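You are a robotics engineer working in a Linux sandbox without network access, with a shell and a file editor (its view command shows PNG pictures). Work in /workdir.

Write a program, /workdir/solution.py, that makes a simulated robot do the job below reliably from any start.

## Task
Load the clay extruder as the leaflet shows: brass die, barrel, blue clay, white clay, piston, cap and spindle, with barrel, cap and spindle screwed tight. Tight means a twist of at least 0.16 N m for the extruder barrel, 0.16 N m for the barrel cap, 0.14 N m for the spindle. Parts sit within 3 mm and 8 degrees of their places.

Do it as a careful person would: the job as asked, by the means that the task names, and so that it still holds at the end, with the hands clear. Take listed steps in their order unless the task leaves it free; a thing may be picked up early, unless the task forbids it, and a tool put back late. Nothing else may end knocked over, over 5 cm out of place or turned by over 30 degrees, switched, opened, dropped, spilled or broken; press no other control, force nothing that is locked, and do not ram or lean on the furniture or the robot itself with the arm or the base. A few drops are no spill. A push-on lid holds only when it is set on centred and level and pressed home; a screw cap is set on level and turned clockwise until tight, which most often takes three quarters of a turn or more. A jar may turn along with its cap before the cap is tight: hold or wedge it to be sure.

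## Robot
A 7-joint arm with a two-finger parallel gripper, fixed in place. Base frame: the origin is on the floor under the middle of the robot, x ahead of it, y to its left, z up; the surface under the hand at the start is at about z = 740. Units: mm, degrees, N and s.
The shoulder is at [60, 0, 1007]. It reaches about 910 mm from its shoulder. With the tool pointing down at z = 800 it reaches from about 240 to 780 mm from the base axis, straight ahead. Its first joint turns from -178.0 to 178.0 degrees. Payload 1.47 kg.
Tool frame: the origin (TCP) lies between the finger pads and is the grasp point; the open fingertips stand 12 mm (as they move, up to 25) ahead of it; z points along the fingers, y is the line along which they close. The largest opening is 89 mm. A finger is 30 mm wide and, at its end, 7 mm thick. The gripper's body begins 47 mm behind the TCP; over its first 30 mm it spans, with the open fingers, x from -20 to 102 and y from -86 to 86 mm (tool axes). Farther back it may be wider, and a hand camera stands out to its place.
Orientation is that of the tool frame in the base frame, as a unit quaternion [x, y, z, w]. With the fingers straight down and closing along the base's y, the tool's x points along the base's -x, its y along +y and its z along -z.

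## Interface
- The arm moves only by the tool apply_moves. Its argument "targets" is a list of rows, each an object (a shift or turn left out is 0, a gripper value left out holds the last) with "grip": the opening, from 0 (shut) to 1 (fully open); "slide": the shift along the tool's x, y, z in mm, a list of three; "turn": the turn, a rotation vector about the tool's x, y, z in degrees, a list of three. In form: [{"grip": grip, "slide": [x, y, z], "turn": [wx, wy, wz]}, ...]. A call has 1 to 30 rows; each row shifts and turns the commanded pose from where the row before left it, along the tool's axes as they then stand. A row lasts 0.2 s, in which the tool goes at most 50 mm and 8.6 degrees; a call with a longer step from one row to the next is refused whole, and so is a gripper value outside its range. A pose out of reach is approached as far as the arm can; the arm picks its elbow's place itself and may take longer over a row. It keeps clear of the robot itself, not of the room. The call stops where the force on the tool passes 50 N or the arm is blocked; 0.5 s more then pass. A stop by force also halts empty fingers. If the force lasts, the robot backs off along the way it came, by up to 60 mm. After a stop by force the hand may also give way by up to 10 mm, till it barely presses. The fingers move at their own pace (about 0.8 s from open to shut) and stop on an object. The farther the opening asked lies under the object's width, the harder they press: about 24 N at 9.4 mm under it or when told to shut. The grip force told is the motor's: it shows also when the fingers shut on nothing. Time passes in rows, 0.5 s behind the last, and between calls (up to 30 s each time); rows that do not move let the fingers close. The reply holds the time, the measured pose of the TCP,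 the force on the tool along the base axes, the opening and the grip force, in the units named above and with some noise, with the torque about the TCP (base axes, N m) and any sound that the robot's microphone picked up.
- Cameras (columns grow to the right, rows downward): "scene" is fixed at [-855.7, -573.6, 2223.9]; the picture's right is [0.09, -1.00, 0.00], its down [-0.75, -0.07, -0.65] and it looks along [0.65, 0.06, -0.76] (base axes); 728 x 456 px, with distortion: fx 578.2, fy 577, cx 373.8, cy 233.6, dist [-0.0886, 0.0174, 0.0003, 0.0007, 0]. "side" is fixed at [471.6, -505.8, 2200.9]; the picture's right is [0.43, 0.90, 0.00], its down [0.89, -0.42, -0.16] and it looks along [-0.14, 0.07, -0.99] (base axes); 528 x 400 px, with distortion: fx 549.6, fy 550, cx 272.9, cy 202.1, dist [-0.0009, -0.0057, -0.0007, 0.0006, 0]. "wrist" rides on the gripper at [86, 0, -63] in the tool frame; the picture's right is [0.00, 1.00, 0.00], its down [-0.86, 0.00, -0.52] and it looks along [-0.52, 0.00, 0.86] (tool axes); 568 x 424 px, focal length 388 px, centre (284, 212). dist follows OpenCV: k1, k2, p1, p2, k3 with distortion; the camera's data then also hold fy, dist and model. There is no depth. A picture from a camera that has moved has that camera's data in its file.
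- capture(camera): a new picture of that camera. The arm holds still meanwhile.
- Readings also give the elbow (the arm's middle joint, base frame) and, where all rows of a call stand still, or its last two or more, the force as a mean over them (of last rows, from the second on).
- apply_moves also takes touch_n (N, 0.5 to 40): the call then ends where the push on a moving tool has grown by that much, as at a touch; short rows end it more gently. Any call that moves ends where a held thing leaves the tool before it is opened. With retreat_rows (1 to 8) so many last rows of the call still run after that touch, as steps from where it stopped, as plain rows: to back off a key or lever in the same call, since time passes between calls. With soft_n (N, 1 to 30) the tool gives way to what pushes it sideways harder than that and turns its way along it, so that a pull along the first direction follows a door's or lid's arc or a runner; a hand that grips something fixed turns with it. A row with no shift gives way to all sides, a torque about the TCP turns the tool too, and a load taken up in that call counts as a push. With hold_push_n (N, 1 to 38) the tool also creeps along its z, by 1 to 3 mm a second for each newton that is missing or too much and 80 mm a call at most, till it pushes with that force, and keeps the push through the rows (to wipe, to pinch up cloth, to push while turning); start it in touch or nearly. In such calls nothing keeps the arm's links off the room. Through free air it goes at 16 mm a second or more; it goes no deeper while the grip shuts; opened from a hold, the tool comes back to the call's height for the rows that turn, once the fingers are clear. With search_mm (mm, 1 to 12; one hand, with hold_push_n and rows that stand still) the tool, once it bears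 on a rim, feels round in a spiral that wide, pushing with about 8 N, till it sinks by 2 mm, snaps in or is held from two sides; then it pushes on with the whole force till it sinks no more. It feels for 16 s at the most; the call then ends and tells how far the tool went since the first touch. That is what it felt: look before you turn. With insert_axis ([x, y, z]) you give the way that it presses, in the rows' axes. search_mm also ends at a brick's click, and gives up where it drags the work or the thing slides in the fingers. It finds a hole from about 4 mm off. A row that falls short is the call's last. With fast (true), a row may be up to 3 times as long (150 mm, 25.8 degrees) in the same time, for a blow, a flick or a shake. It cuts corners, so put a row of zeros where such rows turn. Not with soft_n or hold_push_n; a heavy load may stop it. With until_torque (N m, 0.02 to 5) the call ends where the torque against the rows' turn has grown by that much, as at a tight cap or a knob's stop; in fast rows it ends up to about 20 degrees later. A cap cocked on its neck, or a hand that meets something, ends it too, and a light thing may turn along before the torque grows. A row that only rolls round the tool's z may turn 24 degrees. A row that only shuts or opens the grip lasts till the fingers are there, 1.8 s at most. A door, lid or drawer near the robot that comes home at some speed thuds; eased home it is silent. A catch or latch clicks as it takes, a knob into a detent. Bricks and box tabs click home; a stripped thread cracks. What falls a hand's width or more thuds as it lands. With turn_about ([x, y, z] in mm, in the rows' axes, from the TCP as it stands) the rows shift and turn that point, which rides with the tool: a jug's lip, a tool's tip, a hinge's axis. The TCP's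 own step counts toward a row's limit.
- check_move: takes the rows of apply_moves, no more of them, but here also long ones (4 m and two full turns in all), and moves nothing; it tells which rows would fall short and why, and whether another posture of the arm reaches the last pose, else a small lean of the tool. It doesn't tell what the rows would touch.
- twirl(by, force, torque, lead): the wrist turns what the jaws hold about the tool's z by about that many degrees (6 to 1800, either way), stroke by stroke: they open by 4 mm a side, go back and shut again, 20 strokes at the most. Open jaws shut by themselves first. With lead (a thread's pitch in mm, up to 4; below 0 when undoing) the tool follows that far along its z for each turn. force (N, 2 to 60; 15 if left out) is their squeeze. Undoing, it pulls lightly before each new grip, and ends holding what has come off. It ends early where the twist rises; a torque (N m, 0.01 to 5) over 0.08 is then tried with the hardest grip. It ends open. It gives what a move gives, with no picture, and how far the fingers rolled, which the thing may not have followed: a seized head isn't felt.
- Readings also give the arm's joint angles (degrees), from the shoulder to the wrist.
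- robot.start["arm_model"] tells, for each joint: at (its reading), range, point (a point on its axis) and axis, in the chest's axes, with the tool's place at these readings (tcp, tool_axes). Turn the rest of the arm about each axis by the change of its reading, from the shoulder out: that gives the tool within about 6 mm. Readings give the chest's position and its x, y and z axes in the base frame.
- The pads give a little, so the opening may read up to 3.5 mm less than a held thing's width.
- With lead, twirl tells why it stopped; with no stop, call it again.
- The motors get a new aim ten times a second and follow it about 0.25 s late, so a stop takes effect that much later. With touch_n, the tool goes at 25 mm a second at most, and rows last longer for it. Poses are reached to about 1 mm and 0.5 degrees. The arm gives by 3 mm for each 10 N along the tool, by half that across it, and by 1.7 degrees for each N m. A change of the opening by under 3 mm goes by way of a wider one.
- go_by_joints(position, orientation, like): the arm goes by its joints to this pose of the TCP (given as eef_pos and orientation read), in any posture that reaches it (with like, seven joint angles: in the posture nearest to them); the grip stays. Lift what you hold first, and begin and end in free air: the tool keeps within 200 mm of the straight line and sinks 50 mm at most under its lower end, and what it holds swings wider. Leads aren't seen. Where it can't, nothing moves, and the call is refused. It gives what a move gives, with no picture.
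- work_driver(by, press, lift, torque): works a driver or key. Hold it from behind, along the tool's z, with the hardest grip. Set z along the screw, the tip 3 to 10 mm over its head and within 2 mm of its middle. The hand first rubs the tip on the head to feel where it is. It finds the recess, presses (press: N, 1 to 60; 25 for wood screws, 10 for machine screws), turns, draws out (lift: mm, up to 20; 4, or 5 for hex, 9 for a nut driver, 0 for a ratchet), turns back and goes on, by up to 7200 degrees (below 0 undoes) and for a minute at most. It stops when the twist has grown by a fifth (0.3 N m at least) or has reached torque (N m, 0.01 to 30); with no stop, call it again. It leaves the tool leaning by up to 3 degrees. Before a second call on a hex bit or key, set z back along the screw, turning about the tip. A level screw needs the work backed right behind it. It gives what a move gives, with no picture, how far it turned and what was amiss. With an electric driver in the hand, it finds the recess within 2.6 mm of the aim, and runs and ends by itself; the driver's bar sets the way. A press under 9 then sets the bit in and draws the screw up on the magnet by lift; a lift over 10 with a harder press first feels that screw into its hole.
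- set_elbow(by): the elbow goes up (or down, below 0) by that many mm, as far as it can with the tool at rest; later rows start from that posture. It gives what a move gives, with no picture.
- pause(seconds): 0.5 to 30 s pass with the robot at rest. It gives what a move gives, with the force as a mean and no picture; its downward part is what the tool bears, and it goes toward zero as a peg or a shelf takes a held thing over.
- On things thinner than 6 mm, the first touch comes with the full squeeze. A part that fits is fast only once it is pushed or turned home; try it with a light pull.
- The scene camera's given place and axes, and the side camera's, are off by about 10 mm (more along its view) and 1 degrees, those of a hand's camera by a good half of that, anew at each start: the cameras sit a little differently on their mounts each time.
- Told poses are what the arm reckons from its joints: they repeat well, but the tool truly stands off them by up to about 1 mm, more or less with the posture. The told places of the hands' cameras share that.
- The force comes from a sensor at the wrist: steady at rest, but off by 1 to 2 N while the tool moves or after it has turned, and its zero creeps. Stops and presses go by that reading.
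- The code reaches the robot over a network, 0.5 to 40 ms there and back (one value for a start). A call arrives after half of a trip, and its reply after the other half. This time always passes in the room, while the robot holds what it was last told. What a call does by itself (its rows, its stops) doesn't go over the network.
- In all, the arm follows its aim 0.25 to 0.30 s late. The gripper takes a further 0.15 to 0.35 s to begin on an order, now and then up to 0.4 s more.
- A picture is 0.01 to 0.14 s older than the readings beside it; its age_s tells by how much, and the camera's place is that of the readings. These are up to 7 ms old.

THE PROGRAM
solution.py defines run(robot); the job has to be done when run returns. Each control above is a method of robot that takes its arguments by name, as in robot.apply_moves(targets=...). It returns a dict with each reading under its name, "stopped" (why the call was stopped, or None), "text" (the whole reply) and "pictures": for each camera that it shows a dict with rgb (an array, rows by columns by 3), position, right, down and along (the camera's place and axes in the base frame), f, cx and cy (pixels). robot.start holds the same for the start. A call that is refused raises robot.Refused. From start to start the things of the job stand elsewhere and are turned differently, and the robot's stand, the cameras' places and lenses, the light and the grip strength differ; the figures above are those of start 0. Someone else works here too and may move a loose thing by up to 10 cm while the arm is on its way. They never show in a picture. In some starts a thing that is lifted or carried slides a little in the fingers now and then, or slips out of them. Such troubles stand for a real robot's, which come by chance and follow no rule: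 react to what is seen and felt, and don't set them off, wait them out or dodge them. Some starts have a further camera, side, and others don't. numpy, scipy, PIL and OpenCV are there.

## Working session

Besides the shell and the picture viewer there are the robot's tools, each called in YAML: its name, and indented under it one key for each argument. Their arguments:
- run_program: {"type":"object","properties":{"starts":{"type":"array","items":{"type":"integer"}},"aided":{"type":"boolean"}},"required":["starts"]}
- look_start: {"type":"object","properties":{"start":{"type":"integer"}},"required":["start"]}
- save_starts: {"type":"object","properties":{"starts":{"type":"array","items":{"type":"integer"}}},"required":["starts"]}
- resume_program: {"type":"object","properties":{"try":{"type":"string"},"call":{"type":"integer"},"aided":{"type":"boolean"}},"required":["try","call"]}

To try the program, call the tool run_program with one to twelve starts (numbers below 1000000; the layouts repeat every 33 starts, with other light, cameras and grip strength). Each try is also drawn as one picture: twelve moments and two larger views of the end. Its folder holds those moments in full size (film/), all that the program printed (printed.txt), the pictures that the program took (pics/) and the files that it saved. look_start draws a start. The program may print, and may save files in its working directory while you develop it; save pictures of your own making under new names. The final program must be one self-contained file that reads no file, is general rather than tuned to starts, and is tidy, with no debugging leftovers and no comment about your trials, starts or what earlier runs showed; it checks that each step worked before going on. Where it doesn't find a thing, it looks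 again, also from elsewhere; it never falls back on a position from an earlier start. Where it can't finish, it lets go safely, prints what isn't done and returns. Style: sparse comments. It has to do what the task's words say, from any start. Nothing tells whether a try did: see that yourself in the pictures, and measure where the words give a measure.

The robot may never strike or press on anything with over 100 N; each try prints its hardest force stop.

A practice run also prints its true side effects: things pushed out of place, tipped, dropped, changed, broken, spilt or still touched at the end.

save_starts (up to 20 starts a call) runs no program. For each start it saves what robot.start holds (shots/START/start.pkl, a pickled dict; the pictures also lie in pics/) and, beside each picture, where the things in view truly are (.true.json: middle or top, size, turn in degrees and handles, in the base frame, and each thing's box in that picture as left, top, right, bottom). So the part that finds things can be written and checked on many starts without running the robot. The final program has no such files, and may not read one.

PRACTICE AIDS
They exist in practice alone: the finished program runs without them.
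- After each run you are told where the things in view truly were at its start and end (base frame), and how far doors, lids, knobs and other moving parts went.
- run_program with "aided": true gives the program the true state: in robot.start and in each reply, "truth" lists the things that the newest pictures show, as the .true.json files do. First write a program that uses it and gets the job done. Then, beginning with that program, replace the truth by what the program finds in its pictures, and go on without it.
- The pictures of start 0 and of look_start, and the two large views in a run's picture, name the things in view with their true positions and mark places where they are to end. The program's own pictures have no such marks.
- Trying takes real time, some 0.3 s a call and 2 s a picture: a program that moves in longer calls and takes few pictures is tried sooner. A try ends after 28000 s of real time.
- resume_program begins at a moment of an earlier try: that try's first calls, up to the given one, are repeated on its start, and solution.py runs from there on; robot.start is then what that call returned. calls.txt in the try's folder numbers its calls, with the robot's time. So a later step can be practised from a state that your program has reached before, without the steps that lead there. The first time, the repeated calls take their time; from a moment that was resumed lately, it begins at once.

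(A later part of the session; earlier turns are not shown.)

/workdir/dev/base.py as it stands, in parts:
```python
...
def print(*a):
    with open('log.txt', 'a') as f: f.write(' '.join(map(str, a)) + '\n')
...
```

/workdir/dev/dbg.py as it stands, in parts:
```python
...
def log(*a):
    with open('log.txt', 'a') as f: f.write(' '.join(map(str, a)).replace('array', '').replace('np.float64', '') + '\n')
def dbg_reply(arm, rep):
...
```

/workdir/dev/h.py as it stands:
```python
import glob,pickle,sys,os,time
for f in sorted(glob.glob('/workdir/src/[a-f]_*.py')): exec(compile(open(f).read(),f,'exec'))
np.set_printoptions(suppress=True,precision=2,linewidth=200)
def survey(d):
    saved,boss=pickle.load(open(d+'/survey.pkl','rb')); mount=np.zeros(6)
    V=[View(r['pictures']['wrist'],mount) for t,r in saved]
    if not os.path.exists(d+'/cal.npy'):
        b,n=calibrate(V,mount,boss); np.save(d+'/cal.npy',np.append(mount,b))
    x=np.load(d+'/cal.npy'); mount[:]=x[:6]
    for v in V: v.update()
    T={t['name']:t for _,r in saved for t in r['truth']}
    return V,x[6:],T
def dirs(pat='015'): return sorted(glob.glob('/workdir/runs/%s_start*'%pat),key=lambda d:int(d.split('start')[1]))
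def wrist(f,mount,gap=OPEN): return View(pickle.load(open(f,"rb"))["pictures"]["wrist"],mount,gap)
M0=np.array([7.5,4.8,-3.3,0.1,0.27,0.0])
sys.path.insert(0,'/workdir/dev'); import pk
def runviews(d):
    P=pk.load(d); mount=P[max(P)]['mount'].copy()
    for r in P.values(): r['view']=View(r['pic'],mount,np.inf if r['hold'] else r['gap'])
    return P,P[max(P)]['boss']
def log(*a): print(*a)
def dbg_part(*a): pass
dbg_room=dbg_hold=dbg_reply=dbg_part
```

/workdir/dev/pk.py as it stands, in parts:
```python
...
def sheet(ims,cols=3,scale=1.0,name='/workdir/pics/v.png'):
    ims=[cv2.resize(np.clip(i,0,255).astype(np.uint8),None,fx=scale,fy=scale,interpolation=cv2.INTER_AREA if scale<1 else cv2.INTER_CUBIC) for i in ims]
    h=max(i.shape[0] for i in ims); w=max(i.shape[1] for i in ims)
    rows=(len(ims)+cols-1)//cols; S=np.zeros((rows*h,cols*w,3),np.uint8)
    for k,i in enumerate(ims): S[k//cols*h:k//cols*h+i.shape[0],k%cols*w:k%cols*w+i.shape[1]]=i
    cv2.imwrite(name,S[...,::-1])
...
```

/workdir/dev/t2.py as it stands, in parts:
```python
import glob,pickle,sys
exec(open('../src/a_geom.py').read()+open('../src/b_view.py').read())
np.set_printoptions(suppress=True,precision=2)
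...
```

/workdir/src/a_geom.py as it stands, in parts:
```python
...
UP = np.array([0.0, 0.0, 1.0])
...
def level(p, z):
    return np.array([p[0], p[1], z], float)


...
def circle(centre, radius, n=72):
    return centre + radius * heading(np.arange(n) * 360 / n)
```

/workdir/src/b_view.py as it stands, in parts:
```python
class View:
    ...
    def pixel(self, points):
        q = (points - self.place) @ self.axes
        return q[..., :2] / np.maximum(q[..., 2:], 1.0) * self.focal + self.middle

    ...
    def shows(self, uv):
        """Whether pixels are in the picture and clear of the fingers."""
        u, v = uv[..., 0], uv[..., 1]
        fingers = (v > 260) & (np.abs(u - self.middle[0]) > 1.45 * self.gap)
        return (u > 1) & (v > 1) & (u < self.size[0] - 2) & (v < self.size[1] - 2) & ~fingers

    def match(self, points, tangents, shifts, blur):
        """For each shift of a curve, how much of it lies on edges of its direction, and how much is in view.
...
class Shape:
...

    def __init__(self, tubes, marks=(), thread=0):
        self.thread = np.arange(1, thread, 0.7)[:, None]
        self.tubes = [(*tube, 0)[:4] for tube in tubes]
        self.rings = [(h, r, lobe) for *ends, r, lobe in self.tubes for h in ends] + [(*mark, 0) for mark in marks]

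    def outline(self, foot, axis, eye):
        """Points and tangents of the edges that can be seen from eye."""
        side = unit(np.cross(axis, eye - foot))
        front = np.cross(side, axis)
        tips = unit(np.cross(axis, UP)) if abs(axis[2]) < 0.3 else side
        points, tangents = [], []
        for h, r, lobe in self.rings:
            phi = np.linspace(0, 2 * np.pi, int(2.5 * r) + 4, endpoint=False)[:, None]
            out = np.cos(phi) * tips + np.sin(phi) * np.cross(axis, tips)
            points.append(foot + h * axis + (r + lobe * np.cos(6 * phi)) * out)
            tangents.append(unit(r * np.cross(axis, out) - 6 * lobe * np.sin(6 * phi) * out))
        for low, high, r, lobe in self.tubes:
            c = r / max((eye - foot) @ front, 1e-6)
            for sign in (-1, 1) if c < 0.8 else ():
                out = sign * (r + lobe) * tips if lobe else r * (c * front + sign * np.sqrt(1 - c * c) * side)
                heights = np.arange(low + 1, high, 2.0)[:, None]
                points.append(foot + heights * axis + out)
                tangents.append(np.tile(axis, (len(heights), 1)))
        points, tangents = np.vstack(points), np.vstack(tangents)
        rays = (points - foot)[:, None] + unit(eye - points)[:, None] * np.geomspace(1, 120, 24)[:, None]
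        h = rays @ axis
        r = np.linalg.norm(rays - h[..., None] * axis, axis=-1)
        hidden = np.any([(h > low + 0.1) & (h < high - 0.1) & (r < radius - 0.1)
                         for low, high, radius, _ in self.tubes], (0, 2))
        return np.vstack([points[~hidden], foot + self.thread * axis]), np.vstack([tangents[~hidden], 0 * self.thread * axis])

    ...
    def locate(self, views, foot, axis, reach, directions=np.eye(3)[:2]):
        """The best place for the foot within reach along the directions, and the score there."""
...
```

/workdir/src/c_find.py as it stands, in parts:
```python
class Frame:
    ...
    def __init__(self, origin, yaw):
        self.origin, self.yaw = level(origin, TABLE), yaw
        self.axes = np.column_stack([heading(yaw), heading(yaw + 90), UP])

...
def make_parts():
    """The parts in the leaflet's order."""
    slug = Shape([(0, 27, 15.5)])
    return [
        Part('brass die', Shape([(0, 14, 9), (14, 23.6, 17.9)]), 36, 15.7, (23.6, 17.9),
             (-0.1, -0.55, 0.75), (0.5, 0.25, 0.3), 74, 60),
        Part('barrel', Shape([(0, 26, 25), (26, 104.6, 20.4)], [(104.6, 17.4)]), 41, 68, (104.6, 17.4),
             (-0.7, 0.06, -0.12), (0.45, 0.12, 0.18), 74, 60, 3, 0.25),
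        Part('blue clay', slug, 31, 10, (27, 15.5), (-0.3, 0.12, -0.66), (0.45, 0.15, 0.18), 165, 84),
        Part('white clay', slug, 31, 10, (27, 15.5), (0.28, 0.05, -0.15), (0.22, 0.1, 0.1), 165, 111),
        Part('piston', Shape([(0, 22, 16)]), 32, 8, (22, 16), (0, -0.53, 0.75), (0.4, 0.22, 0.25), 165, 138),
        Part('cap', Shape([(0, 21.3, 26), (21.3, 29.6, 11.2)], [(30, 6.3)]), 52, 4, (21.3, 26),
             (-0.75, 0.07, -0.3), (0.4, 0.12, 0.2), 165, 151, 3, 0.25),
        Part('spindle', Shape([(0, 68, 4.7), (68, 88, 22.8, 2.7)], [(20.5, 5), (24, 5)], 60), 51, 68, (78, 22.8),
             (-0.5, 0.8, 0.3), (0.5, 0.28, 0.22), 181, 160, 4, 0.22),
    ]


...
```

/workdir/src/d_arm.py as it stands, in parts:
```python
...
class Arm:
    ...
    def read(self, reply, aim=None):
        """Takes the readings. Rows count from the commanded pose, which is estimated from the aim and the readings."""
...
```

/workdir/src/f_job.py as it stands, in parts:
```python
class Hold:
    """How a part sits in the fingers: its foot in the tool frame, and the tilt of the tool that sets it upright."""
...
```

run_program:
  starts: [0,3]
  aided: true

```text
start 0: the program crashed; ended at 369 s after 166 calls; force stops 0; side effects: ext cap is still touched; picture: runs/017_start0/film.png
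truly, at the start (base frame, mm): brass die middle [545.0, -170.0, 774.0], turned -123.0 degrees; blue clay slug middle [147.0, -578.0, 753.0], turned 19.0 degrees; white clay slug middle [264.0, -420.0, 753.0], turned 57.0 degrees; piston middle [652.0, -251.0, 751.0], turned -67.0 degrees; extruder barrel middle [538.0, -466.0, 792.0], turned -28.0 degrees; barrel cap middle [295.0, -258.0, 755.0], turned -50.0 degrees; spindle middle [361.0, -171.0, 763.0], turned 138.0 degrees; black die middle [518.0, -212.0, 774.0], turned -123.0 degrees; leaflet middle [200.0, -740.0, 873.0], turned -136.0 degrees; die rack middle [532.0, -191.0, 758.0], turned -123.0 degrees
truly, at the end (base frame, mm): brass die middle [307.0, -371.0, 812.0], turned 134.0 degrees; blue clay slug middle [308.0, -372.0, 837.0], turned 77.0 degrees; white clay slug middle [308.0, -372.0, 864.0], turned 127.0 degrees; piston middle [308.0, -371.0, 889.0], turned -93.0 degrees; extruder barrel middle [308.0, -371.0, 853.0], turned -35.0 degrees; barrel cap middle [312.0, -368.0, 922.0], turned -169.0 degrees; spindle middle [361.0, -171.0, 763.0], turned 138.0 degrees; black die middle [518.0, -212.0, 774.0], turned -123.0 degrees; die rack middle [532.0, -191.0, 758.0], turned -123.0 degrees; steel die middle [573.0, -128.0, 774.0], turned -123.0 degrees; leaflet middle [200.0, -740.0, 873.0], turned -136.0 degrees
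Traceback (most recent call last):
  File "solution.py", line 1047, in run
    job.load(part)
    ~~~~~~~~^^^^^^
  File "solution.py", line 1035, in load
    self.insert(part)
    ~~~~~~~~~~~^^^^^^
  File "solution.py", line 987, in insert
    raise Trouble('it does not go in')
<run_path>.Trouble: it does not go in

start 3: the program crashed; ended at 269 s after 110 calls; force stops 0; side effects: ext barrel is still touched; picture: runs/017_start3/film.png
truly, at the start (base frame, mm): brass die middle [472.0, -338.0, 774.0], turned -139.0 degrees; blue clay slug middle [35.0, -544.0, 753.0], turned 145.0 degrees; white clay slug middle [183.0, -535.0, 753.0], turned -32.0 degrees; piston middle [305.0, -277.0, 751.0], turned 100.0 degrees; extruder barrel middle [74.0, -467.0, 792.0], turned 148.0 degrees; barrel cap middle [479.0, -559.0, 755.0], turned -17.0 degrees; spindle middle [123.0, -604.0, 763.0], turned 130.0 degrees
truly, at the end (base frame, mm): brass die middle [237.0, -513.0, 812.0], turned 109.0 degrees; blue clay slug middle [236.0, -513.0, 837.0], turned -178.0 degrees; white clay slug middle [183.0, -535.0, 753.0], turned -32.0 degrees; piston middle [305.0, -277.0, 751.0], turned 100.0 degrees; extruder barrel middle [237.0, -513.0, 853.0], turned 167.0 degrees; barrel cap middle [479.0, -559.0, 755.0], turned -17.0 degrees; spindle middle [123.0, -604.0, 763.0], turned 130.0 degrees; black die middle [434.0, -370.0, 774.0], turned -139.0 degrees; die rack middle [453.0, -354.0, 758.0], turned -139.0 degrees; leaflet middle [130.0, -870.0, 873.0], turned -131.0 degrees; steel die middle [510.0, -305.0, 774.0], turned -139.0 degrees
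Traceback (most recent call last):
  File "solution.py", line 1047, in run
    job.load(part)
    ~~~~~~~~^^^^^^
  File "solution.py", line 1034, in load
    self.pick(part)
    ~~~~~~~~~^^^^^^
  File "solution.py", line 917, in pick
    raise Trouble('the fingers met something')
<run_path>.Trouble: the fingers met something
```

```bash
cd /workdir; for k in 0 3; do grep -v '^   \. ' runs/017_start$k/log.txt | sed -n '/^room/,$p' | cut -c1-260; echo; done
```

```text
room 315.0 315.0 [200.   0.  74.] 564.0 easel (([ 286.7, -335.2,    0. ]), (314.0)) [-2.6  0.1] rack (([ 530.3, -191.1,  740. ]), (57.0)) [532.0, -191.0, 758.0]
calibrated [ 6.1  5.3 -2.9  0.3  0.6  0.1] [ 306.3 -372.1  814. ] [([ 0.5, -0.2]), ([-0.3,  0.1]), ([ 0.3, -0.1]), ([-0.8, -0.3]), ([ 0.1, -0.1]), ([-0.1,  0.1]), ([0.1, 0.3]), ([0.1, 0.1])]
plan brass die [((2.3), ([51., -0.,  0.]), 0, 52), ((3.9), ([61., -0.,  0.]), 0, 44)]
confirm brass die 0.36 [5.1 3.1 0. ]
  TRUE brass die [545.0, -170.0, 774.0] tilt 0 yaw -123.0 err [4. 3. 0.] 
  HOLD brass die [546.0, -171.0, 804.0] tilt 0 mine 0.1 err(tool) [ 4.3 -0.1  0.2] off axis [239.7 201.1]
see_hold brass die turn 3.1 [-8.   0.1  7.5] score 0.40
  HOLD brass die [304.0, -369.0, 852.0] tilt 0 mine 3.2 err(tool) [-4.2  0.4  4.6] off axis [-2.3  3.1]
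  HOLD brass die [309.0, -374.0, 844.0] tilt 3 mine 0.1 err(tool) [-3.7  0.7  3.9] off axis [ 2.7 -1.9]
touch brass die depth 4.9
  HOLD brass die [309.0, -375.0, 826.0] tilt 3 mine 0.1 err(tool) [-4.2 -0.   4.7] off axis [ 2.7 -2.9]
searched brass die depth 18.9
  HOLD brass die [307.0, -371.0, 812.0] tilt 0 mine 0.1 err(tool) [-3.8  0.1  4.7] off axis [0.7 1.1]
in place brass die seat -0.5 score 0.49 [-0.6 -0.4  0.8] [  0.4  -0.1 -14. ]
  TRUE brass die [307.0, -371.0, 812.0] tilt 0 yaw 134.0 err [-0.7 -1.1  0. ] 
plan barrel [((0.4), ([-44.,  -0.,   0.]), 0, 57), ((1.6), ([-44.,  -0.,   0.]), 0, 49)]
confirm barrel 0.37 [ 1.  -1.4  0. ]
  TRUE barrel [538.0, -466.0, 792.0] tilt 0 yaw -28.0 err [-0.4 -2.   0.5] 
  HOLD barrel [537.0, -468.0, 823.0] tilt 0 mine 0.2 err(tool) [ 0.3  0.  -0.1] off axis [230.7 -95.9]
see_hold barrel turn -0.2 [-1.2  0.8  1.8] score 0.31
  HOLD barrel [308.0, -372.0, 894.0] tilt 0 mine 0.4 err(tool) [-0.9  0.6  2.1] off axis [1.7 0.1]
  HOLD barrel [306.0, -372.0, 890.0] tilt 0 mine 0.2 err(tool) [-0.8  0.1  1.6] off axis [-0.3  0.1]
touch barrel depth 1.8
  HOLD barrel [307.0, -373.0, 867.0] tilt 0 mine 0.2 err(tool) [-1.1  0.6  2.3] off axis [ 0.7 -0.9]
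searched barrel depth 6.9
  HOLD barrel [308.0, -371.0, 862.0] tilt 0 mine 0.1 err(tool) [-0.1  0.6  2.4] off axis [1.7 1.1]
clock: 212.3
eef_pos: [307.2, -371.3, 893.0]
orientation: [0.23, 0.973, -0.002, -0.002]
ft_force: [1.3, 4.0, -1.9]
mean force: [1.19, 4.1, -1.97]
moment: [-0.56, 0.21, -0.01]
finger_gap: 60.7
grip_force: 0.0
joint angles: [-28.4, 1.0, -27.9, 128.8, 0.2, 50.3, 150.2]
elbow: [94.0, -46.0, 1299.1]
chest position: [-0.2, 0.1, 1006.9]
chest axes: [[1.0, 0.0, 0.0], [0.0, 1.0, 0.0], [0.0, 0.0, 1.0]]
fingers rolled: 1050.0
strokes: 7
clock: 235.0
eef_pos: [307.3, -371.3, 892.9]
orientation: [0.909, -0.417, -0.001, 0.004]
ft_force: [-0.3, -0.2, -0.2]
mean force: [-0.28, -0.15, -0.14]
moment: [0.01, -0.04, -0.01]
finger_gap: 60.7
grip_force: 0.1
joint angles: [-29.5, 0.9, -26.7, 129.0, 0.0, 50.1, -6.9]
elbow: [93.0, -46.0, 1298.8]
chest position: [-0.2, 0.1, 1006.9]
chest axes: [[1.0, 0.0, 0.0], [0.0, 1.0, 0.0], [0.0, 0.0, 1.0]]
fingers rolled: 10.0
strokes: 2
stopped: the twist at the wrist rose to the torque asked for
in place barrel seat -0.2 score 0.35 [-1.2  0.1 -0. ] [  0.2   0.1 -14. ]
  TRUE barrel [308.0, -371.0, 853.0] tilt 0 yaw -35.0 err [-1.7 -1.1 -0.5] 
plan blue clay [((0.8), ([-122.,   -0.,    0.]), 0, 47), ((2.1), ([-122.,   -0.,    0.]), 0, 39)]
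confirm blue clay 0.53 [ 0.8 -2.2  0. ]
  TRUE blue clay [147.0, -578.0, 753.0] tilt 0 yaw 19.0 err [-0.9 -1.3  0.5] 
  HOLD blue clay [148.0, -578.0, 783.0] tilt 0 mine 0.1 err(tool) [ 2.1  1.  -0.2] off axis [-158.3 -205.9]
see_hold blue clay turn -0.0 [-4.8  0.2  3.3] score 0.28
  HOLD blue clay [306.0, -370.0, 945.0] tilt 0 mine 0.2 err(tool) [-2.8  0.1  2.9] off axis [-0.3  2.1]
  HOLD blue clay [308.0, -375.0, 934.0] tilt 0 mine 0.3 err(tool) [-3.2  0.1  3.2] off axis [ 1.7 -2.9]
touch blue clay depth 3.2
  HOLD blue clay [308.0, -374.0, 919.0] tilt 0 mine 0.3 err(tool) [-2.6  0.2  3.6] off axis [ 1.7 -1.9]
searched blue clay depth 12.9
  HOLD blue clay [307.0, -370.0, 909.0] tilt 1 mine 0.3 err(tool) [-3.   1.   3.3] off axis [0.7 2.1]
in place blue clay seat +72.8 score 0.54 [-0.8  0.2 -0.4] [ 0.   1.1 10. ]
  TRUE blue clay [306.0, -371.0, 837.0] tilt 0 yaw 78.0 err [ 0.3 -1.1  0.5] 
plan white clay [((3.1), ([-134.,   -8.,    0.]), -8, 47), ((4.6), ([-134.,   -8.,    0.]), -8, 39)]
confirm white clay 0.54 [-1.9 -0.8  0. ]
  TRUE white clay [264.0, -420.0, 753.0] tilt 0 yaw 57.0 err [-3.8 -1.   0.5] 
  HOLD white clay [263.0, -418.0, 784.0] tilt 0 mine 0.3 err(tool) [ 3.3  0.2 -0.9] off axis [-43.3 -45.9]
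see_hold white clay turn -0.3 [-5.4  0.1  4.4] score 0.34
  HOLD white clay [305.0, -369.0, 946.0] tilt 0 mine 0.3 err(tool) [-2.5  0.5  3.8] off axis [-1.3  3.1]
  HOLD white clay [308.0, -375.0, 935.0] tilt 0 mine 0.2 err(tool) [-2.5  0.1  3.8] off axis [ 1.7 -2.9]
touch white clay depth 2.9
  HOLD white clay [308.0, -375.0, 919.0] tilt 0 mine 0.2 err(tool) [-2.6  0.1  3.8] off axis [ 1.7 -2.9]
searched white clay depth 13.7
  HOLD white clay [307.0, -373.0, 908.0] tilt 1 mine 0.9 err(tool) [-3.  -0.   3.7] off axis [ 0.7 -0.9]
in place white clay seat +59.0 score 0.50 [-0.2  0.  -0.1] [ 1.8 -0.4 37. ]
  TRUE white clay [308.0, -372.0, 864.0] tilt 0 yaw 127.0 err [-1.7 -0.1  0.5] 
plan piston [((0.7), ([-23.,  -0.,   0.]), 0, 48), ((2.1), ([-23.,  -0.,   0.]), 0, 40)]
confirm piston 0.49 [ 3.2 -1.3  0. ]
  TRUE piston [652.0, -251.0, 751.0] tilt 0 yaw -67.0 err [ 0.3 -1.9  0. ] 
  HOLD piston [651.0, -252.0, 781.0] tilt 0 mine 0.2 err(tool) [0.8 0.5 0.5] off axis [344.7 120.1]
see_hold piston turn 12.4 [-3.7  0.6  3.9] score 0.36
  HOLD piston [307.0, -372.0, 945.0] tilt 0 mine 12.5 err(tool) [-2.2  0.4  3.8] off axis [0.7 0.1]
  HOLD piston [307.0, -373.0, 934.0] tilt 13 mine 0.1 err(tool) [-2.1  0.4  3.9] off axis [ 0.7 -0.9]
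touch piston depth 5.3
  HOLD piston [308.0, -374.0, 915.0] tilt 13 mine 0.1 err(tool) [-2.6  0.2  3.9] off axis [ 1.7 -1.9]
in place piston seat +17.0 score 0.27 [-0.4 -0.5  0.8] [-4.4  0.1 64. ]
  TRUE piston [307.0, -370.0, 911.0] tilt 34 yaw -102.0 err [ -0.7  -2.1 -22. ] 
plan cap [((2.2), ([62., -0.,  0.]), 0, 68), ((3.7), ([62., -0.,  0.]), 0, 60)]
confirm cap 0.46 [0.5 0.6 0. ]
  TRUE cap [295.0, -258.0, 755.0] tilt 0 yaw -50.0 err [-0.5 -0.9  0. ] 
  HOLD cap [295.0, -258.0, 785.0] tilt 0 mine 0.1 err(tool) [-1.1 -0.1 -0.5] off axis [-11.3 114.1]
see_hold cap turn 0.6 [-0.1  0.3  0.5] score 0.31
  HOLD cap [306.0, -372.0, 948.0] tilt 0 mine 0.7 err(tool) [0.1 0.5 0.5] off axis [-0.3  0.1]
  HOLD cap [307.0, -372.0, 934.0] tilt 1 mine 0.1 err(tool) [-0.2  0.3  0.3] off axis [0.7 0.1]
touch cap depth -8.0
  HOLD cap [307.0, -373.0, 928.0] tilt 1 mine 0.1 err(tool) [-0.6 -0.1  0. ] off axis [ 0.7 -0.9]
searched cap depth -2.1
  HOLD cap [312.0, -368.0, 922.0] tilt 2 mine 0.1 err(tool) [-0.7  0.7 -0.1] off axis [5.7 4.1]

room 315.0 315.0 [200.   0.  74.] 566.0 easel (([ 281.4, -333.8,    0. ]), (318.0)) [-0.2 -0.4] rack (([ 451.7, -352.7,  740. ]), (40.5)) [453.0, -354.0, 758.0]
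calibrated [ 4.6 10.1  4.2  0.2 -0.1  0.2] [ 236.6 -512.1  814. ] [([0.2, 0. ]), ([ 0. , -0.4]), ([-0.1, -0.1]), ([ 0. , -0.3]), ([ 0.3, -0.3]), ([-0.2,  0.1]), ([0. , 0.2]), ([ 0.1, -0.1])]
plan brass die [((2.2), ([41., -0.,  0.]), 0, 52), ((3.8), ([41., -0.,  0.]), 0, 44)]
confirm brass die 0.34 [6.1 3.3 0. ]
  TRUE brass die [472.0, -338.0, 774.0] tilt 0 yaw -139.0 err [4.8 4.9 0. ] 
  HOLD brass die [472.0, -337.0, 804.0] tilt 0 mine 0.2 err(tool) [ 5.8 -0.1 -0.6] off axis [235.4 175.1]
see_hold brass die turn 2.2 [-7.4  0.2  1.4] score 0.35
  HOLD brass die [234.0, -506.0, 853.0] tilt 0 mine 2.0 err(tool) [-0.5 -0.1  0.4] off axis [-2.6  6.1]
  HOLD brass die [236.0, -513.0, 840.0] tilt 2 mine 0.3 err(tool) [-1.3 -0.1  1. ] off axis [-0.6 -0.9]
touch brass die depth 14.9
  HOLD brass die [237.0, -514.0, 812.0] tilt 1 mine 0.3 err(tool) [-1.8 -0.3  0.8] off axis [ 0.4 -1.9]
in place brass die seat -3.5 score 0.45 [-0.4 -0.6  0.8] [  0.1  -1.7 -14. ]
  TRUE brass die [237.0, -514.0, 812.0] tilt 0 yaw 109.0 err [-0.4  1.9  0. ] 
plan barrel [((0.2), ([-88.,  -0.,   0.]), 0, 57), ((1.4), ([-88.,  -0.,   0.]), 0, 49)]
confirm barrel 0.32 [ 0.  -0.9  0. ]
  TRUE barrel [74.0, -467.0, 792.0] tilt 0 yaw 148.0 err [-0.9 -0.5  0.5] 
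  HOLD barrel [74.0, -467.0, 822.0] tilt 0 mine 0.3 err(tool) [ 0.6  0.3 -0.6] off axis [-162.6   45.1]
see_hold barrel turn 0.2 [-0.4 -0.1 -1.3] score 0.32
  HOLD barrel [236.0, -511.0, 894.0] tilt 1 mine 0.3 err(tool) [ 0.5 -0.8 -1.3] off axis [-0.6  1.1]
  HOLD barrel [236.0, -512.0, 888.0] tilt 1 mine 0.2 err(tool) [ 0.3 -0.2 -1.2] off axis [-0.6  0.1]
touch barrel depth 2.6
  HOLD barrel [237.0, -513.0, 862.0] tilt 0 mine 0.2 err(tool) [-0.3 -0.3 -1.9] off axis [ 0.4 -0.9]
clock: 194.1
eef_pos: [237.2, -512.5, 894.2]
orientation: [0.433, 0.902, 0.001, -0.002]
ft_force: [0.5, -0.4, 0.1]
mean force: [0.5, -0.49, 0.03]
moment: [0.01, 0.05, 0.09]
finger_gap: 62.0
grip_force: 0.1
joint angles: [-30.7, 24.6, -45.8, 105.4, 20.3, 58.8, 146.5]
elbow: [174.2, -112.0, 1258.0]
chest position: [0.0, -0.0, 1007.1]
chest axes: [[1.0, 0.0, 0.0], [0.0, 1.0, 0.0], [0.0, 0.0, 1.0]]
fingers rolled: 1060.0
strokes: 7
clock: 207.2
eef_pos: [237.3, -512.6, 894.1]
orientation: [0.52, 0.854, 0.001, -0.002]
ft_force: [0.9, -0.7, 0.3]
mean force: [0.86, -0.66, 0.12]
moment: [0.05, 0.11, 0.09]
finger_gap: 62.4
grip_force: 0.1
joint angles: [-29.0, 25.5, -48.0, 105.3, 21.8, 59.3, 157.0]
elbow: [178.7, -111.2, 1256.0]
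chest position: [0.0, -0.0, 1007.1]
chest axes: [[1.0, 0.0, 0.0], [0.0, 1.0, 0.0], [0.0, 0.0, 1.0]]
fingers rolled: 1.0
strokes: 2
stopped: the twist at the wrist rose to the torque asked for
in place barrel seat -2.5 score 0.31 [-1.2  0.1 -0. ] [  0.2  -1.1 -14. ]
  TRUE barrel [237.0, -513.0, 853.0] tilt 0 yaw 167.0 err [-0.4  0.9 -0.5] 
plan blue clay [((0.7), ([-93.,  -0.,   0.]), 0, 47), ((2.0), ([-93.,  -0.,   0.]), 0, 39)]
confirm blue clay 0.55 [ 0.6 -2.1  0. ]
  TRUE blue clay [35.0, -544.0, 753.0] tilt 0 yaw 145.0 err [ 0.2 -1.1  0.5] 
  HOLD blue clay [35.0, -543.0, 783.0] tilt 0 mine 0.2 err(tool) [ 1.5 -0.3 -0.5] off axis [-201.6  -30.9]
see_hold blue clay turn -5.0 [-3.3  0.1  2.1] score 0.28
  HOLD blue clay [236.0, -511.0, 946.0] tilt 0 mine 4.9 err(tool) [-2.3 -0.7  2. ] off axis [-0.6  1.1]
  HOLD blue clay [238.0, -515.0, 933.0] tilt 5 mine 0.1 err(tool) [-2.7  0.   2.2] off axis [ 1.4 -2.9]
touch blue clay depth 2.9
  HOLD blue clay [237.0, -515.0, 917.0] tilt 5 mine 0.1 err(tool) [-2.7 -0.7  1.6] off axis [ 0.4 -2.9]
searched blue clay depth 10.8
  HOLD blue clay [236.0, -512.0, 910.0] tilt 3 mine 2.4 err(tool) [-2.7 -0.3  2.4] off axis [-0.6  0.1]
in place blue clay seat +73.2 score 0.48 [-0.8  0.2 -0.4] [-0.7  0.9 10. ]
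  TRUE blue clay [236.0, -513.0, 837.0] tilt 0 yaw -178.0 err [0.6 0.9 0.5] 
plan white clay [((2.2), ([-157.,   -0.,    0.]), 0, 47), ((3.5), ([-157.,   -0.,    0.]), 0, 39)]
confirm white clay 0.47 [-1. -1.  0.]
  TRUE white clay [183.0, -535.0, 753.0] tilt 0 yaw -32.0 err [-0.9 -0.3  0.5] 
```

```bash
cd /workdir
grep -n -A1 -B1 "picture" runs/017_start0/log.txt | grep -v '^--' | grep -E "picture|see_hold|confirm|in place" | tail -42 | cut -c1-60 | paste - - | head -30; tail -12 runs/017_start3/log.txt | cut -c1-250
```

```text
26:   . #25 picture 12	28:   . #27 picture 13
30:   . #29 picture 14	32:   . #31 picture 15
34:   . #33 picture 16	51:   . #35 picture 17
54:   . #38 picture 18	56:   . #40 picture 19
60:   . #42 picture 20	61-confirm brass die 0.36 [5.1 3.1 0. ]
72:   . #52 picture 21	73-see_hold brass die turn 3.1 [-8.   0.1  7.5] score 0.40
86:   . #63 picture 22	87-in place brass die seat -0.5 score 0.49 [-0.6 -0.4  0.8] 
91:   . #65 picture 23	92-confirm barrel 0.37 [ 1.  -1.4  0. ]
100:   . #72 picture 24	101-see_hold barrel turn -0.2 [-1.2  0.8  1.8] score 0.31
147:   . #87 picture 25	148-in place barrel seat -0.2 score 0.35 [-1.2  0.1 -0. ] [ 
152:   . #89 picture 26	153-confirm blue clay 0.53 [ 0.8 -2.2  0. ]
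161:   . #96 picture 27	162-see_hold blue clay turn -0.0 [-4.8  0.2  3.3] score 0.28
175:   . #107 picture 28	176-in place blue clay seat +72.8 score 0.54 [-0.8  0.2 -0.4
180:   . #109 picture 29	181-confirm white clay 0.54 [-1.9 -0.8  0. ]
189:   . #116 picture 30	190-see_hold white clay turn -0.3 [-5.4  0.1  4.4] score 0.3
204:   . #128 picture 31	205-in place white clay seat +59.0 score 0.50 [-0.2  0.  -0.
209:   . #130 picture 32	210-confirm piston 0.49 [ 3.2 -1.3  0. ]
218:   . #137 picture 33	219-see_hold piston turn 12.4 [-3.7  0.6  3.9] score 0.36
231:   . #148 picture 34	232-in place piston seat +17.0 score 0.27 [-0.4 -0.5  0.8] [
236:   . #150 picture 35	237-confirm cap 0.46 [0.5 0.6 0. ]
245:   . #157 picture 36	246-see_hold cap turn 0.6 [-0.1  0.3  0.5] score 0.31
   . #104 t254 [ 236.8 -513.9  930.9] [-70.8  -2.8   0.7] F [ 0.1 -0.2  0.1] gap 47.6 j [-47  20 -28 100  11  66  -8]   
   . #105 t256 [ 234.6 -512.8  986. ] [-71.3  -4.1   0.4] F [-0.1 -0.2 -0.3] gap 47.6 j [-47  19 -29  92   9  76  -6]   
   . #106 t258 [ 205.5 -485.8  981.7] [-40.8  31.2  -0.2] F [0.2 0.  0. ] gap 88.4 j [-43 -10 -34 133  25  32 -56]   
   . #107 picture 30
in place blue clay seat +73.2 score 0.48 [-0.8  0.2 -0.4] [-0.7  0.9 10. ]
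  TRUE blue clay [236.0, -513.0, 837.0] tilt 0 yaw -178.0 err [0.6 0.9 0.5] 
plan white clay [((2.2), ([-157.,   -0.,    0.]), 0, 47), ((3.5), ([-157.,   -0.,    0.]), 0, 39)]
   . #108 t267 [ 182.8 -535.3  844.6] [-157.    -0.2   -0.1] F [ 0.4 -0.3  0.5] gap 47.2 j [-54  25 -25 107  14  51  71]   
   . #109 picture 31
confirm white clay 0.47 [-1. -1.  0.]
  TRUE white clay [183.0, -535.0, 753.0] tilt 0 yaw -32.0 err [-0.9 -0.3  0.5] 
   . #110 t269 [ 183.3 -535.4  823.6] [-156.9   -0.3    0.1] F [-0.1  0.4  0.7] gap 47.2 j [-57  27 -22 108  14  48  70] STOP stopped in row 2: the force on the tool changed by as much as was asked; the commanded pose now lies on the ro  
```

View /workdir/runs/017_start3/film.png

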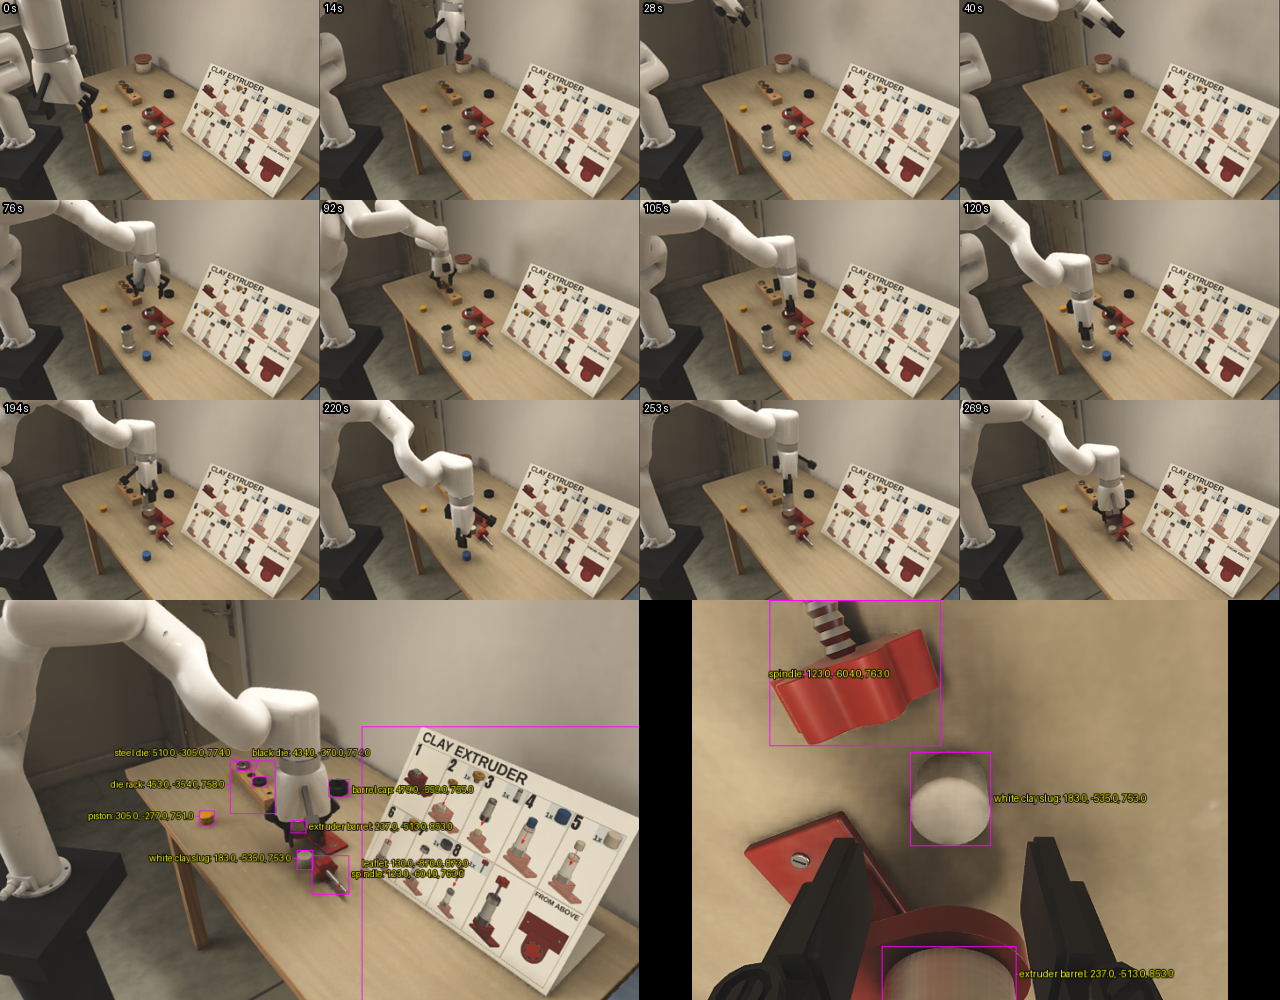

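```bash
cd /workdir; cat > dev/t13.py <<'E'
exec(open('/workdir/dev/h.py').read())
TN={'barrel': 'extruder barrel', 'blue clay': 'blue clay slug', 'white clay': 'white clay slug', 'cap': 'barrel cap'}
LEN = {'brass die': 24, 'barrel': 105, 'blue clay': 27, 'white clay': 27, 'piston': 22, 'cap': 30, 'spindle': 88}
D={p.name:p for p in make_parts()}
ims=[]
def draw(v,part,foot,axis,box,s=3):
    im=cv2.resize(v.image[box[1]:box[3],box[0]:box[2]],None,fx=s,fy=s,interpolation=cv2.INTER_CUBIC)
    im=np.clip(255*(np.clip(im,0,255)/255)**0.6,0,255).astype(np.uint8)
    pts,_=part.shape.outline(foot,axis,v.place)
    for u in (v.pixel(pts)-box[:2]+0.5)*s: cv2.circle(im,tuple(np.int32(u)),1,(0,255,0),-1)
    return im
for d in sys.argv[1:]:
    P,b=runviews(d)
    for n,r in P.items():
        if r['hold']:
            part=D[r['hold'][0]]; t=[t for t in r['truth'] if t['name']==TN.get(part.name,part.name)][0]
            h=Hold(part,*r['hold'][1:]); c=np.array(t['centre'])
            ims.append(draw(r['view'],part,c-LEN[part.name]/2*UP,UP,np.array([204,170,364,410]),2))
pk.sheet(ims,5)
E
python3 dev/t13.py 017_start0 017_start3
```

```text
(no output)
```

View /workdir/pics/v.png

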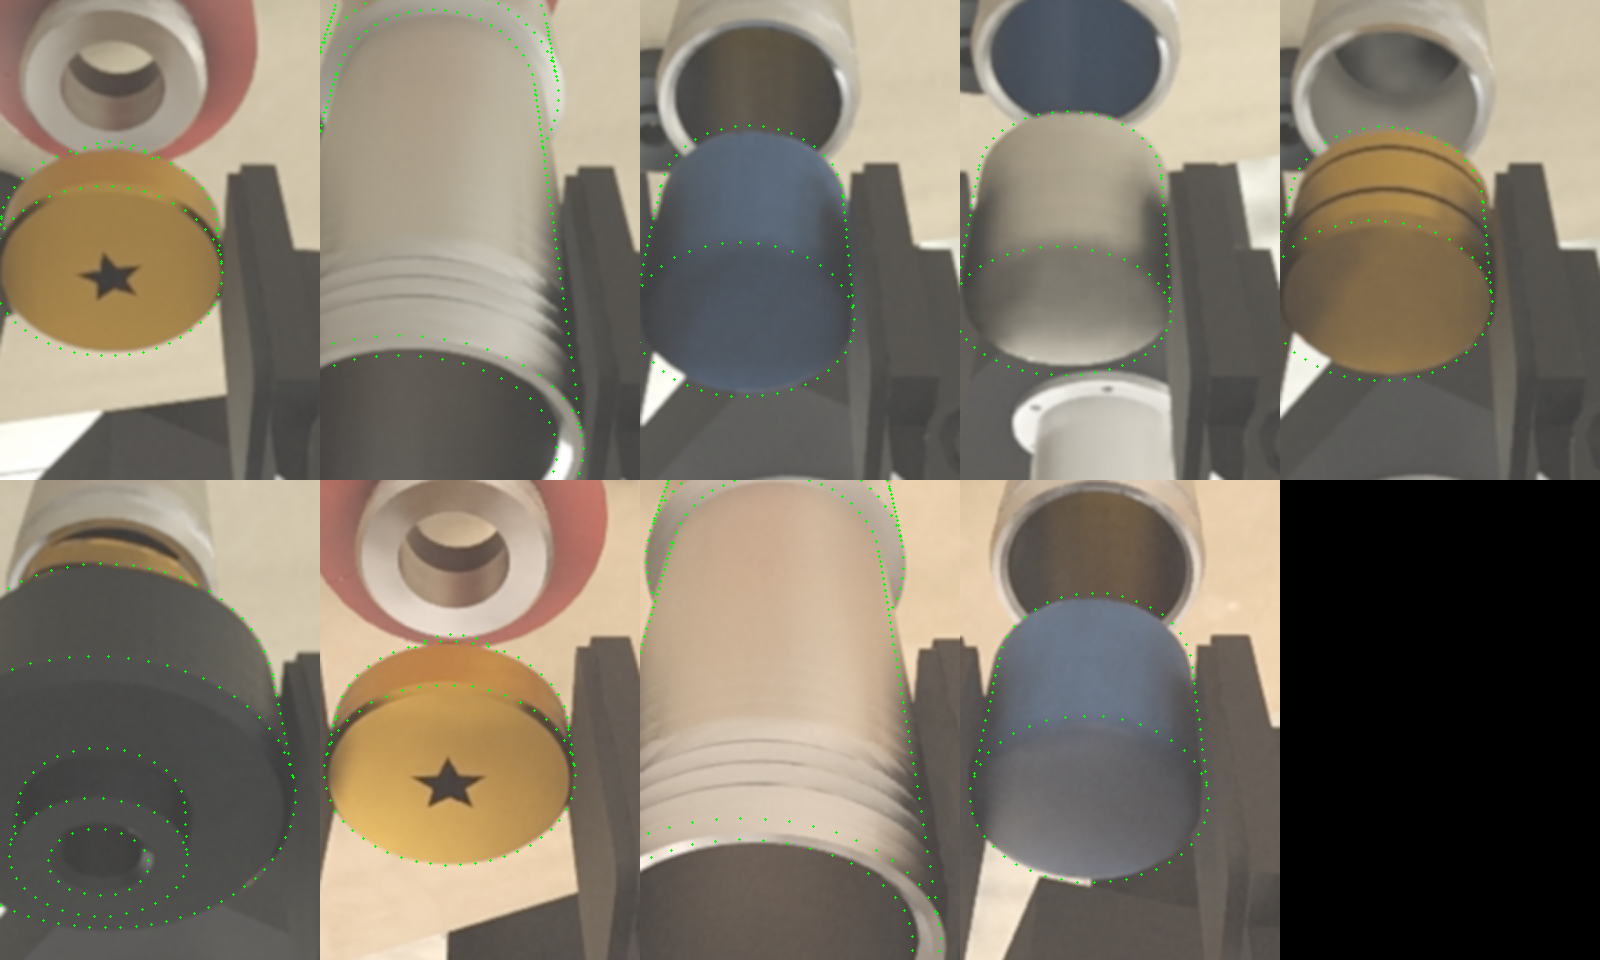

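```bash
cd /workdir; python3 - <<'E'
def sub(f,a,b):
    s=open(f).read(); assert s.count(a)==1,(f,a,s.count(a)); open(f,'w').write(s.replace(a,b))
f='src/b_view.py'
sub(f,'''    def __init__(self, tubes, marks=(), thread=0):
''','''    def __init__(self, tubes, marks=(), bevel=0.0, thread=0):
''')
sub(f,'''        self.rings = [(h, r, lobe) for *ends, r, lobe in self.tubes for h in ends] + [(*mark, 0) for mark in marks]
''','''        self.bevel = bevel
        self.rings = [(h, r - bevel, lobe) for low, high, r, lobe in self.tubes for h in (low + bevel, high - bevel)]
        self.rings += [(*mark, 0) for mark in marks]
''')
sub(f,'''        hidden = np.any([(h > low + 0.1) & (h < high - 0.1) & (r < radius - 0.1)
''','''        skin = self.bevel + 0.1
        hidden = np.any([(h > low + skin) & (h < high - skin) & (r < radius - skin)
''')
sub(f,'heights = np.arange(low + 1, high, 2.0)','heights = np.arange(low + 1 + self.bevel, high - self.bevel, 2.0)')
sub('src/c_find.py',"(24, 5)], 60)","(24, 5)], thread=60)")
E
cat > dev/t14.py <<'E'
exec(open('/workdir/dev/h.py').read())
TN={'barrel': 'extruder barrel', 'blue clay': 'blue clay slug', 'white clay': 'white clay slug', 'cap': 'barrel cap'}
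LEN = {'brass die': 24, 'barrel': 105, 'blue clay': 27, 'white clay': 27, 'piston': 22, 'cap': 30, 'spindle': 88}
D={p.name:p for p in make_parts()}
data={n:[] for n in D}
for d in ('016_start0','017_start0','017_start3'):
    P,b=runviews(d)
    for n,r in P.items():
        v=r['view']
        for name in D:
            for t in r['truth']:
                if t['name']==TN.get(name,name) and t['tilt']==0:
                    c=np.array(t['centre']); held=r['hold'] and r['hold'][0]==name
                    if not held and c[2]>800: continue
                    if np.linalg.norm(v.place-c)<290 and v.shows(v.pixel(circle(c,25,8))).all() and (held or not r['hold'] or abs(v.pixel(c)[0]-284)>150 or v.pixel(c)[1]<120):
                        z=c[2]-LEN[name]/2 if held else 762 if name=='brass die' else 740
                        data[name].append((v,level(c,z),held))
ims=[]
for name in ['brass die','barrel','blue clay','white clay','piston','cap']:
    part=D[name]; H=np.arange(-3,LEN[name]+4,0.25) ; Rr=np.arange(4,30,0.25); M=np.zeros((len(H),len(Rr)))
    for v,foot,held in data[name]:
        c=circle(np.zeros(3),1,90); tg=np.cross(UP,c)
        # centre sideways and lengthways with the present model
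        f,s=part.shape.locate([v],foot,UP,2)
        f=foot+(f-foot)@v.axes[:,0]*v.axes[:,0]*[1,1,0]
        for j,r in enumerate(Rr):
            h,n=v.match(f+c*r,tg,H[:,None]*UP,0); M[:,j]+=h/90
    M/=len(data[name]); print(name,len(data[name]),sum(h is True for _,_,h in data[name]))
    if name=='barrel': M=np.vstack([M[:130],M[-80:]])
    ims.append(cv2.applyColorMap(np.clip(M[::-1]/M.max()*255,0,255).astype(np.uint8),cv2.COLORMAP_INFERNO)[...,::-1])
    tops=np.argwhere((M>=cv2.dilate(M,np.ones((9,9))))&(M>0.4*M.max()))
    print('  ',[(H[i if name!='barrel' or i<130 else i-210],Rr[j],round(M[i,j],2)) for i,j in tops])
pk.sheet(ims,6,2.2)
E
python3 dev/t14.py | sed 's/np.float64//g'
```

```text
brass die 5 2
   [((18.75), (20.25), (0.51)), ((22.75), (18.0), (0.82))]
barrel 3 1
   [((0.25), (25.25), (0.33)), ((26.0), (25.25), (0.48)), ((29.25), (21.25), (0.41)), ((97.75), (21.5), (0.54)), ((99.0), (20.25), (0.52)), ((103.0), (17.0), (0.8))]
blue clay 4 2
   [((2.0), (15.75), (0.47)), ((15.5), (20.25), (0.28)), ((17.5), (19.25), (0.28)), ((26.75), (15.0), (0.67))]
white clay 15 1
   [((15.5), (20.75), (0.36)), ((25.5), (15.5), (0.76))]
piston 4 1
   [((1.5), (16.0), (0.35)), ((5.75), (16.75), (0.36)), ((8.0), (16.75), (0.34)), ((10.5), (16.75), (0.33)), ((10.5), (21.75), (0.42)), ((13.0), (20.5), (0.43)), ((14.5), (20.0), (0.43)), ((20.5), (16.25), (0.78)), ((22.25), (15.25), (0.77))]
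cap 5 1
   [((-2.25), (28.25), (0.35)), ((1.25), (26.0), (0.48)), ((16.25), (29.25), (0.38)), ((21.5), (25.75), (0.75)), ((22.75), (11.75), (0.49)), ((23.25), (24.0), (0.73)), ((25.25), (8.5), (0.46)), ((28.25), (5.25), (0.71)), ((29.25), (10.75), (0.47))]
```

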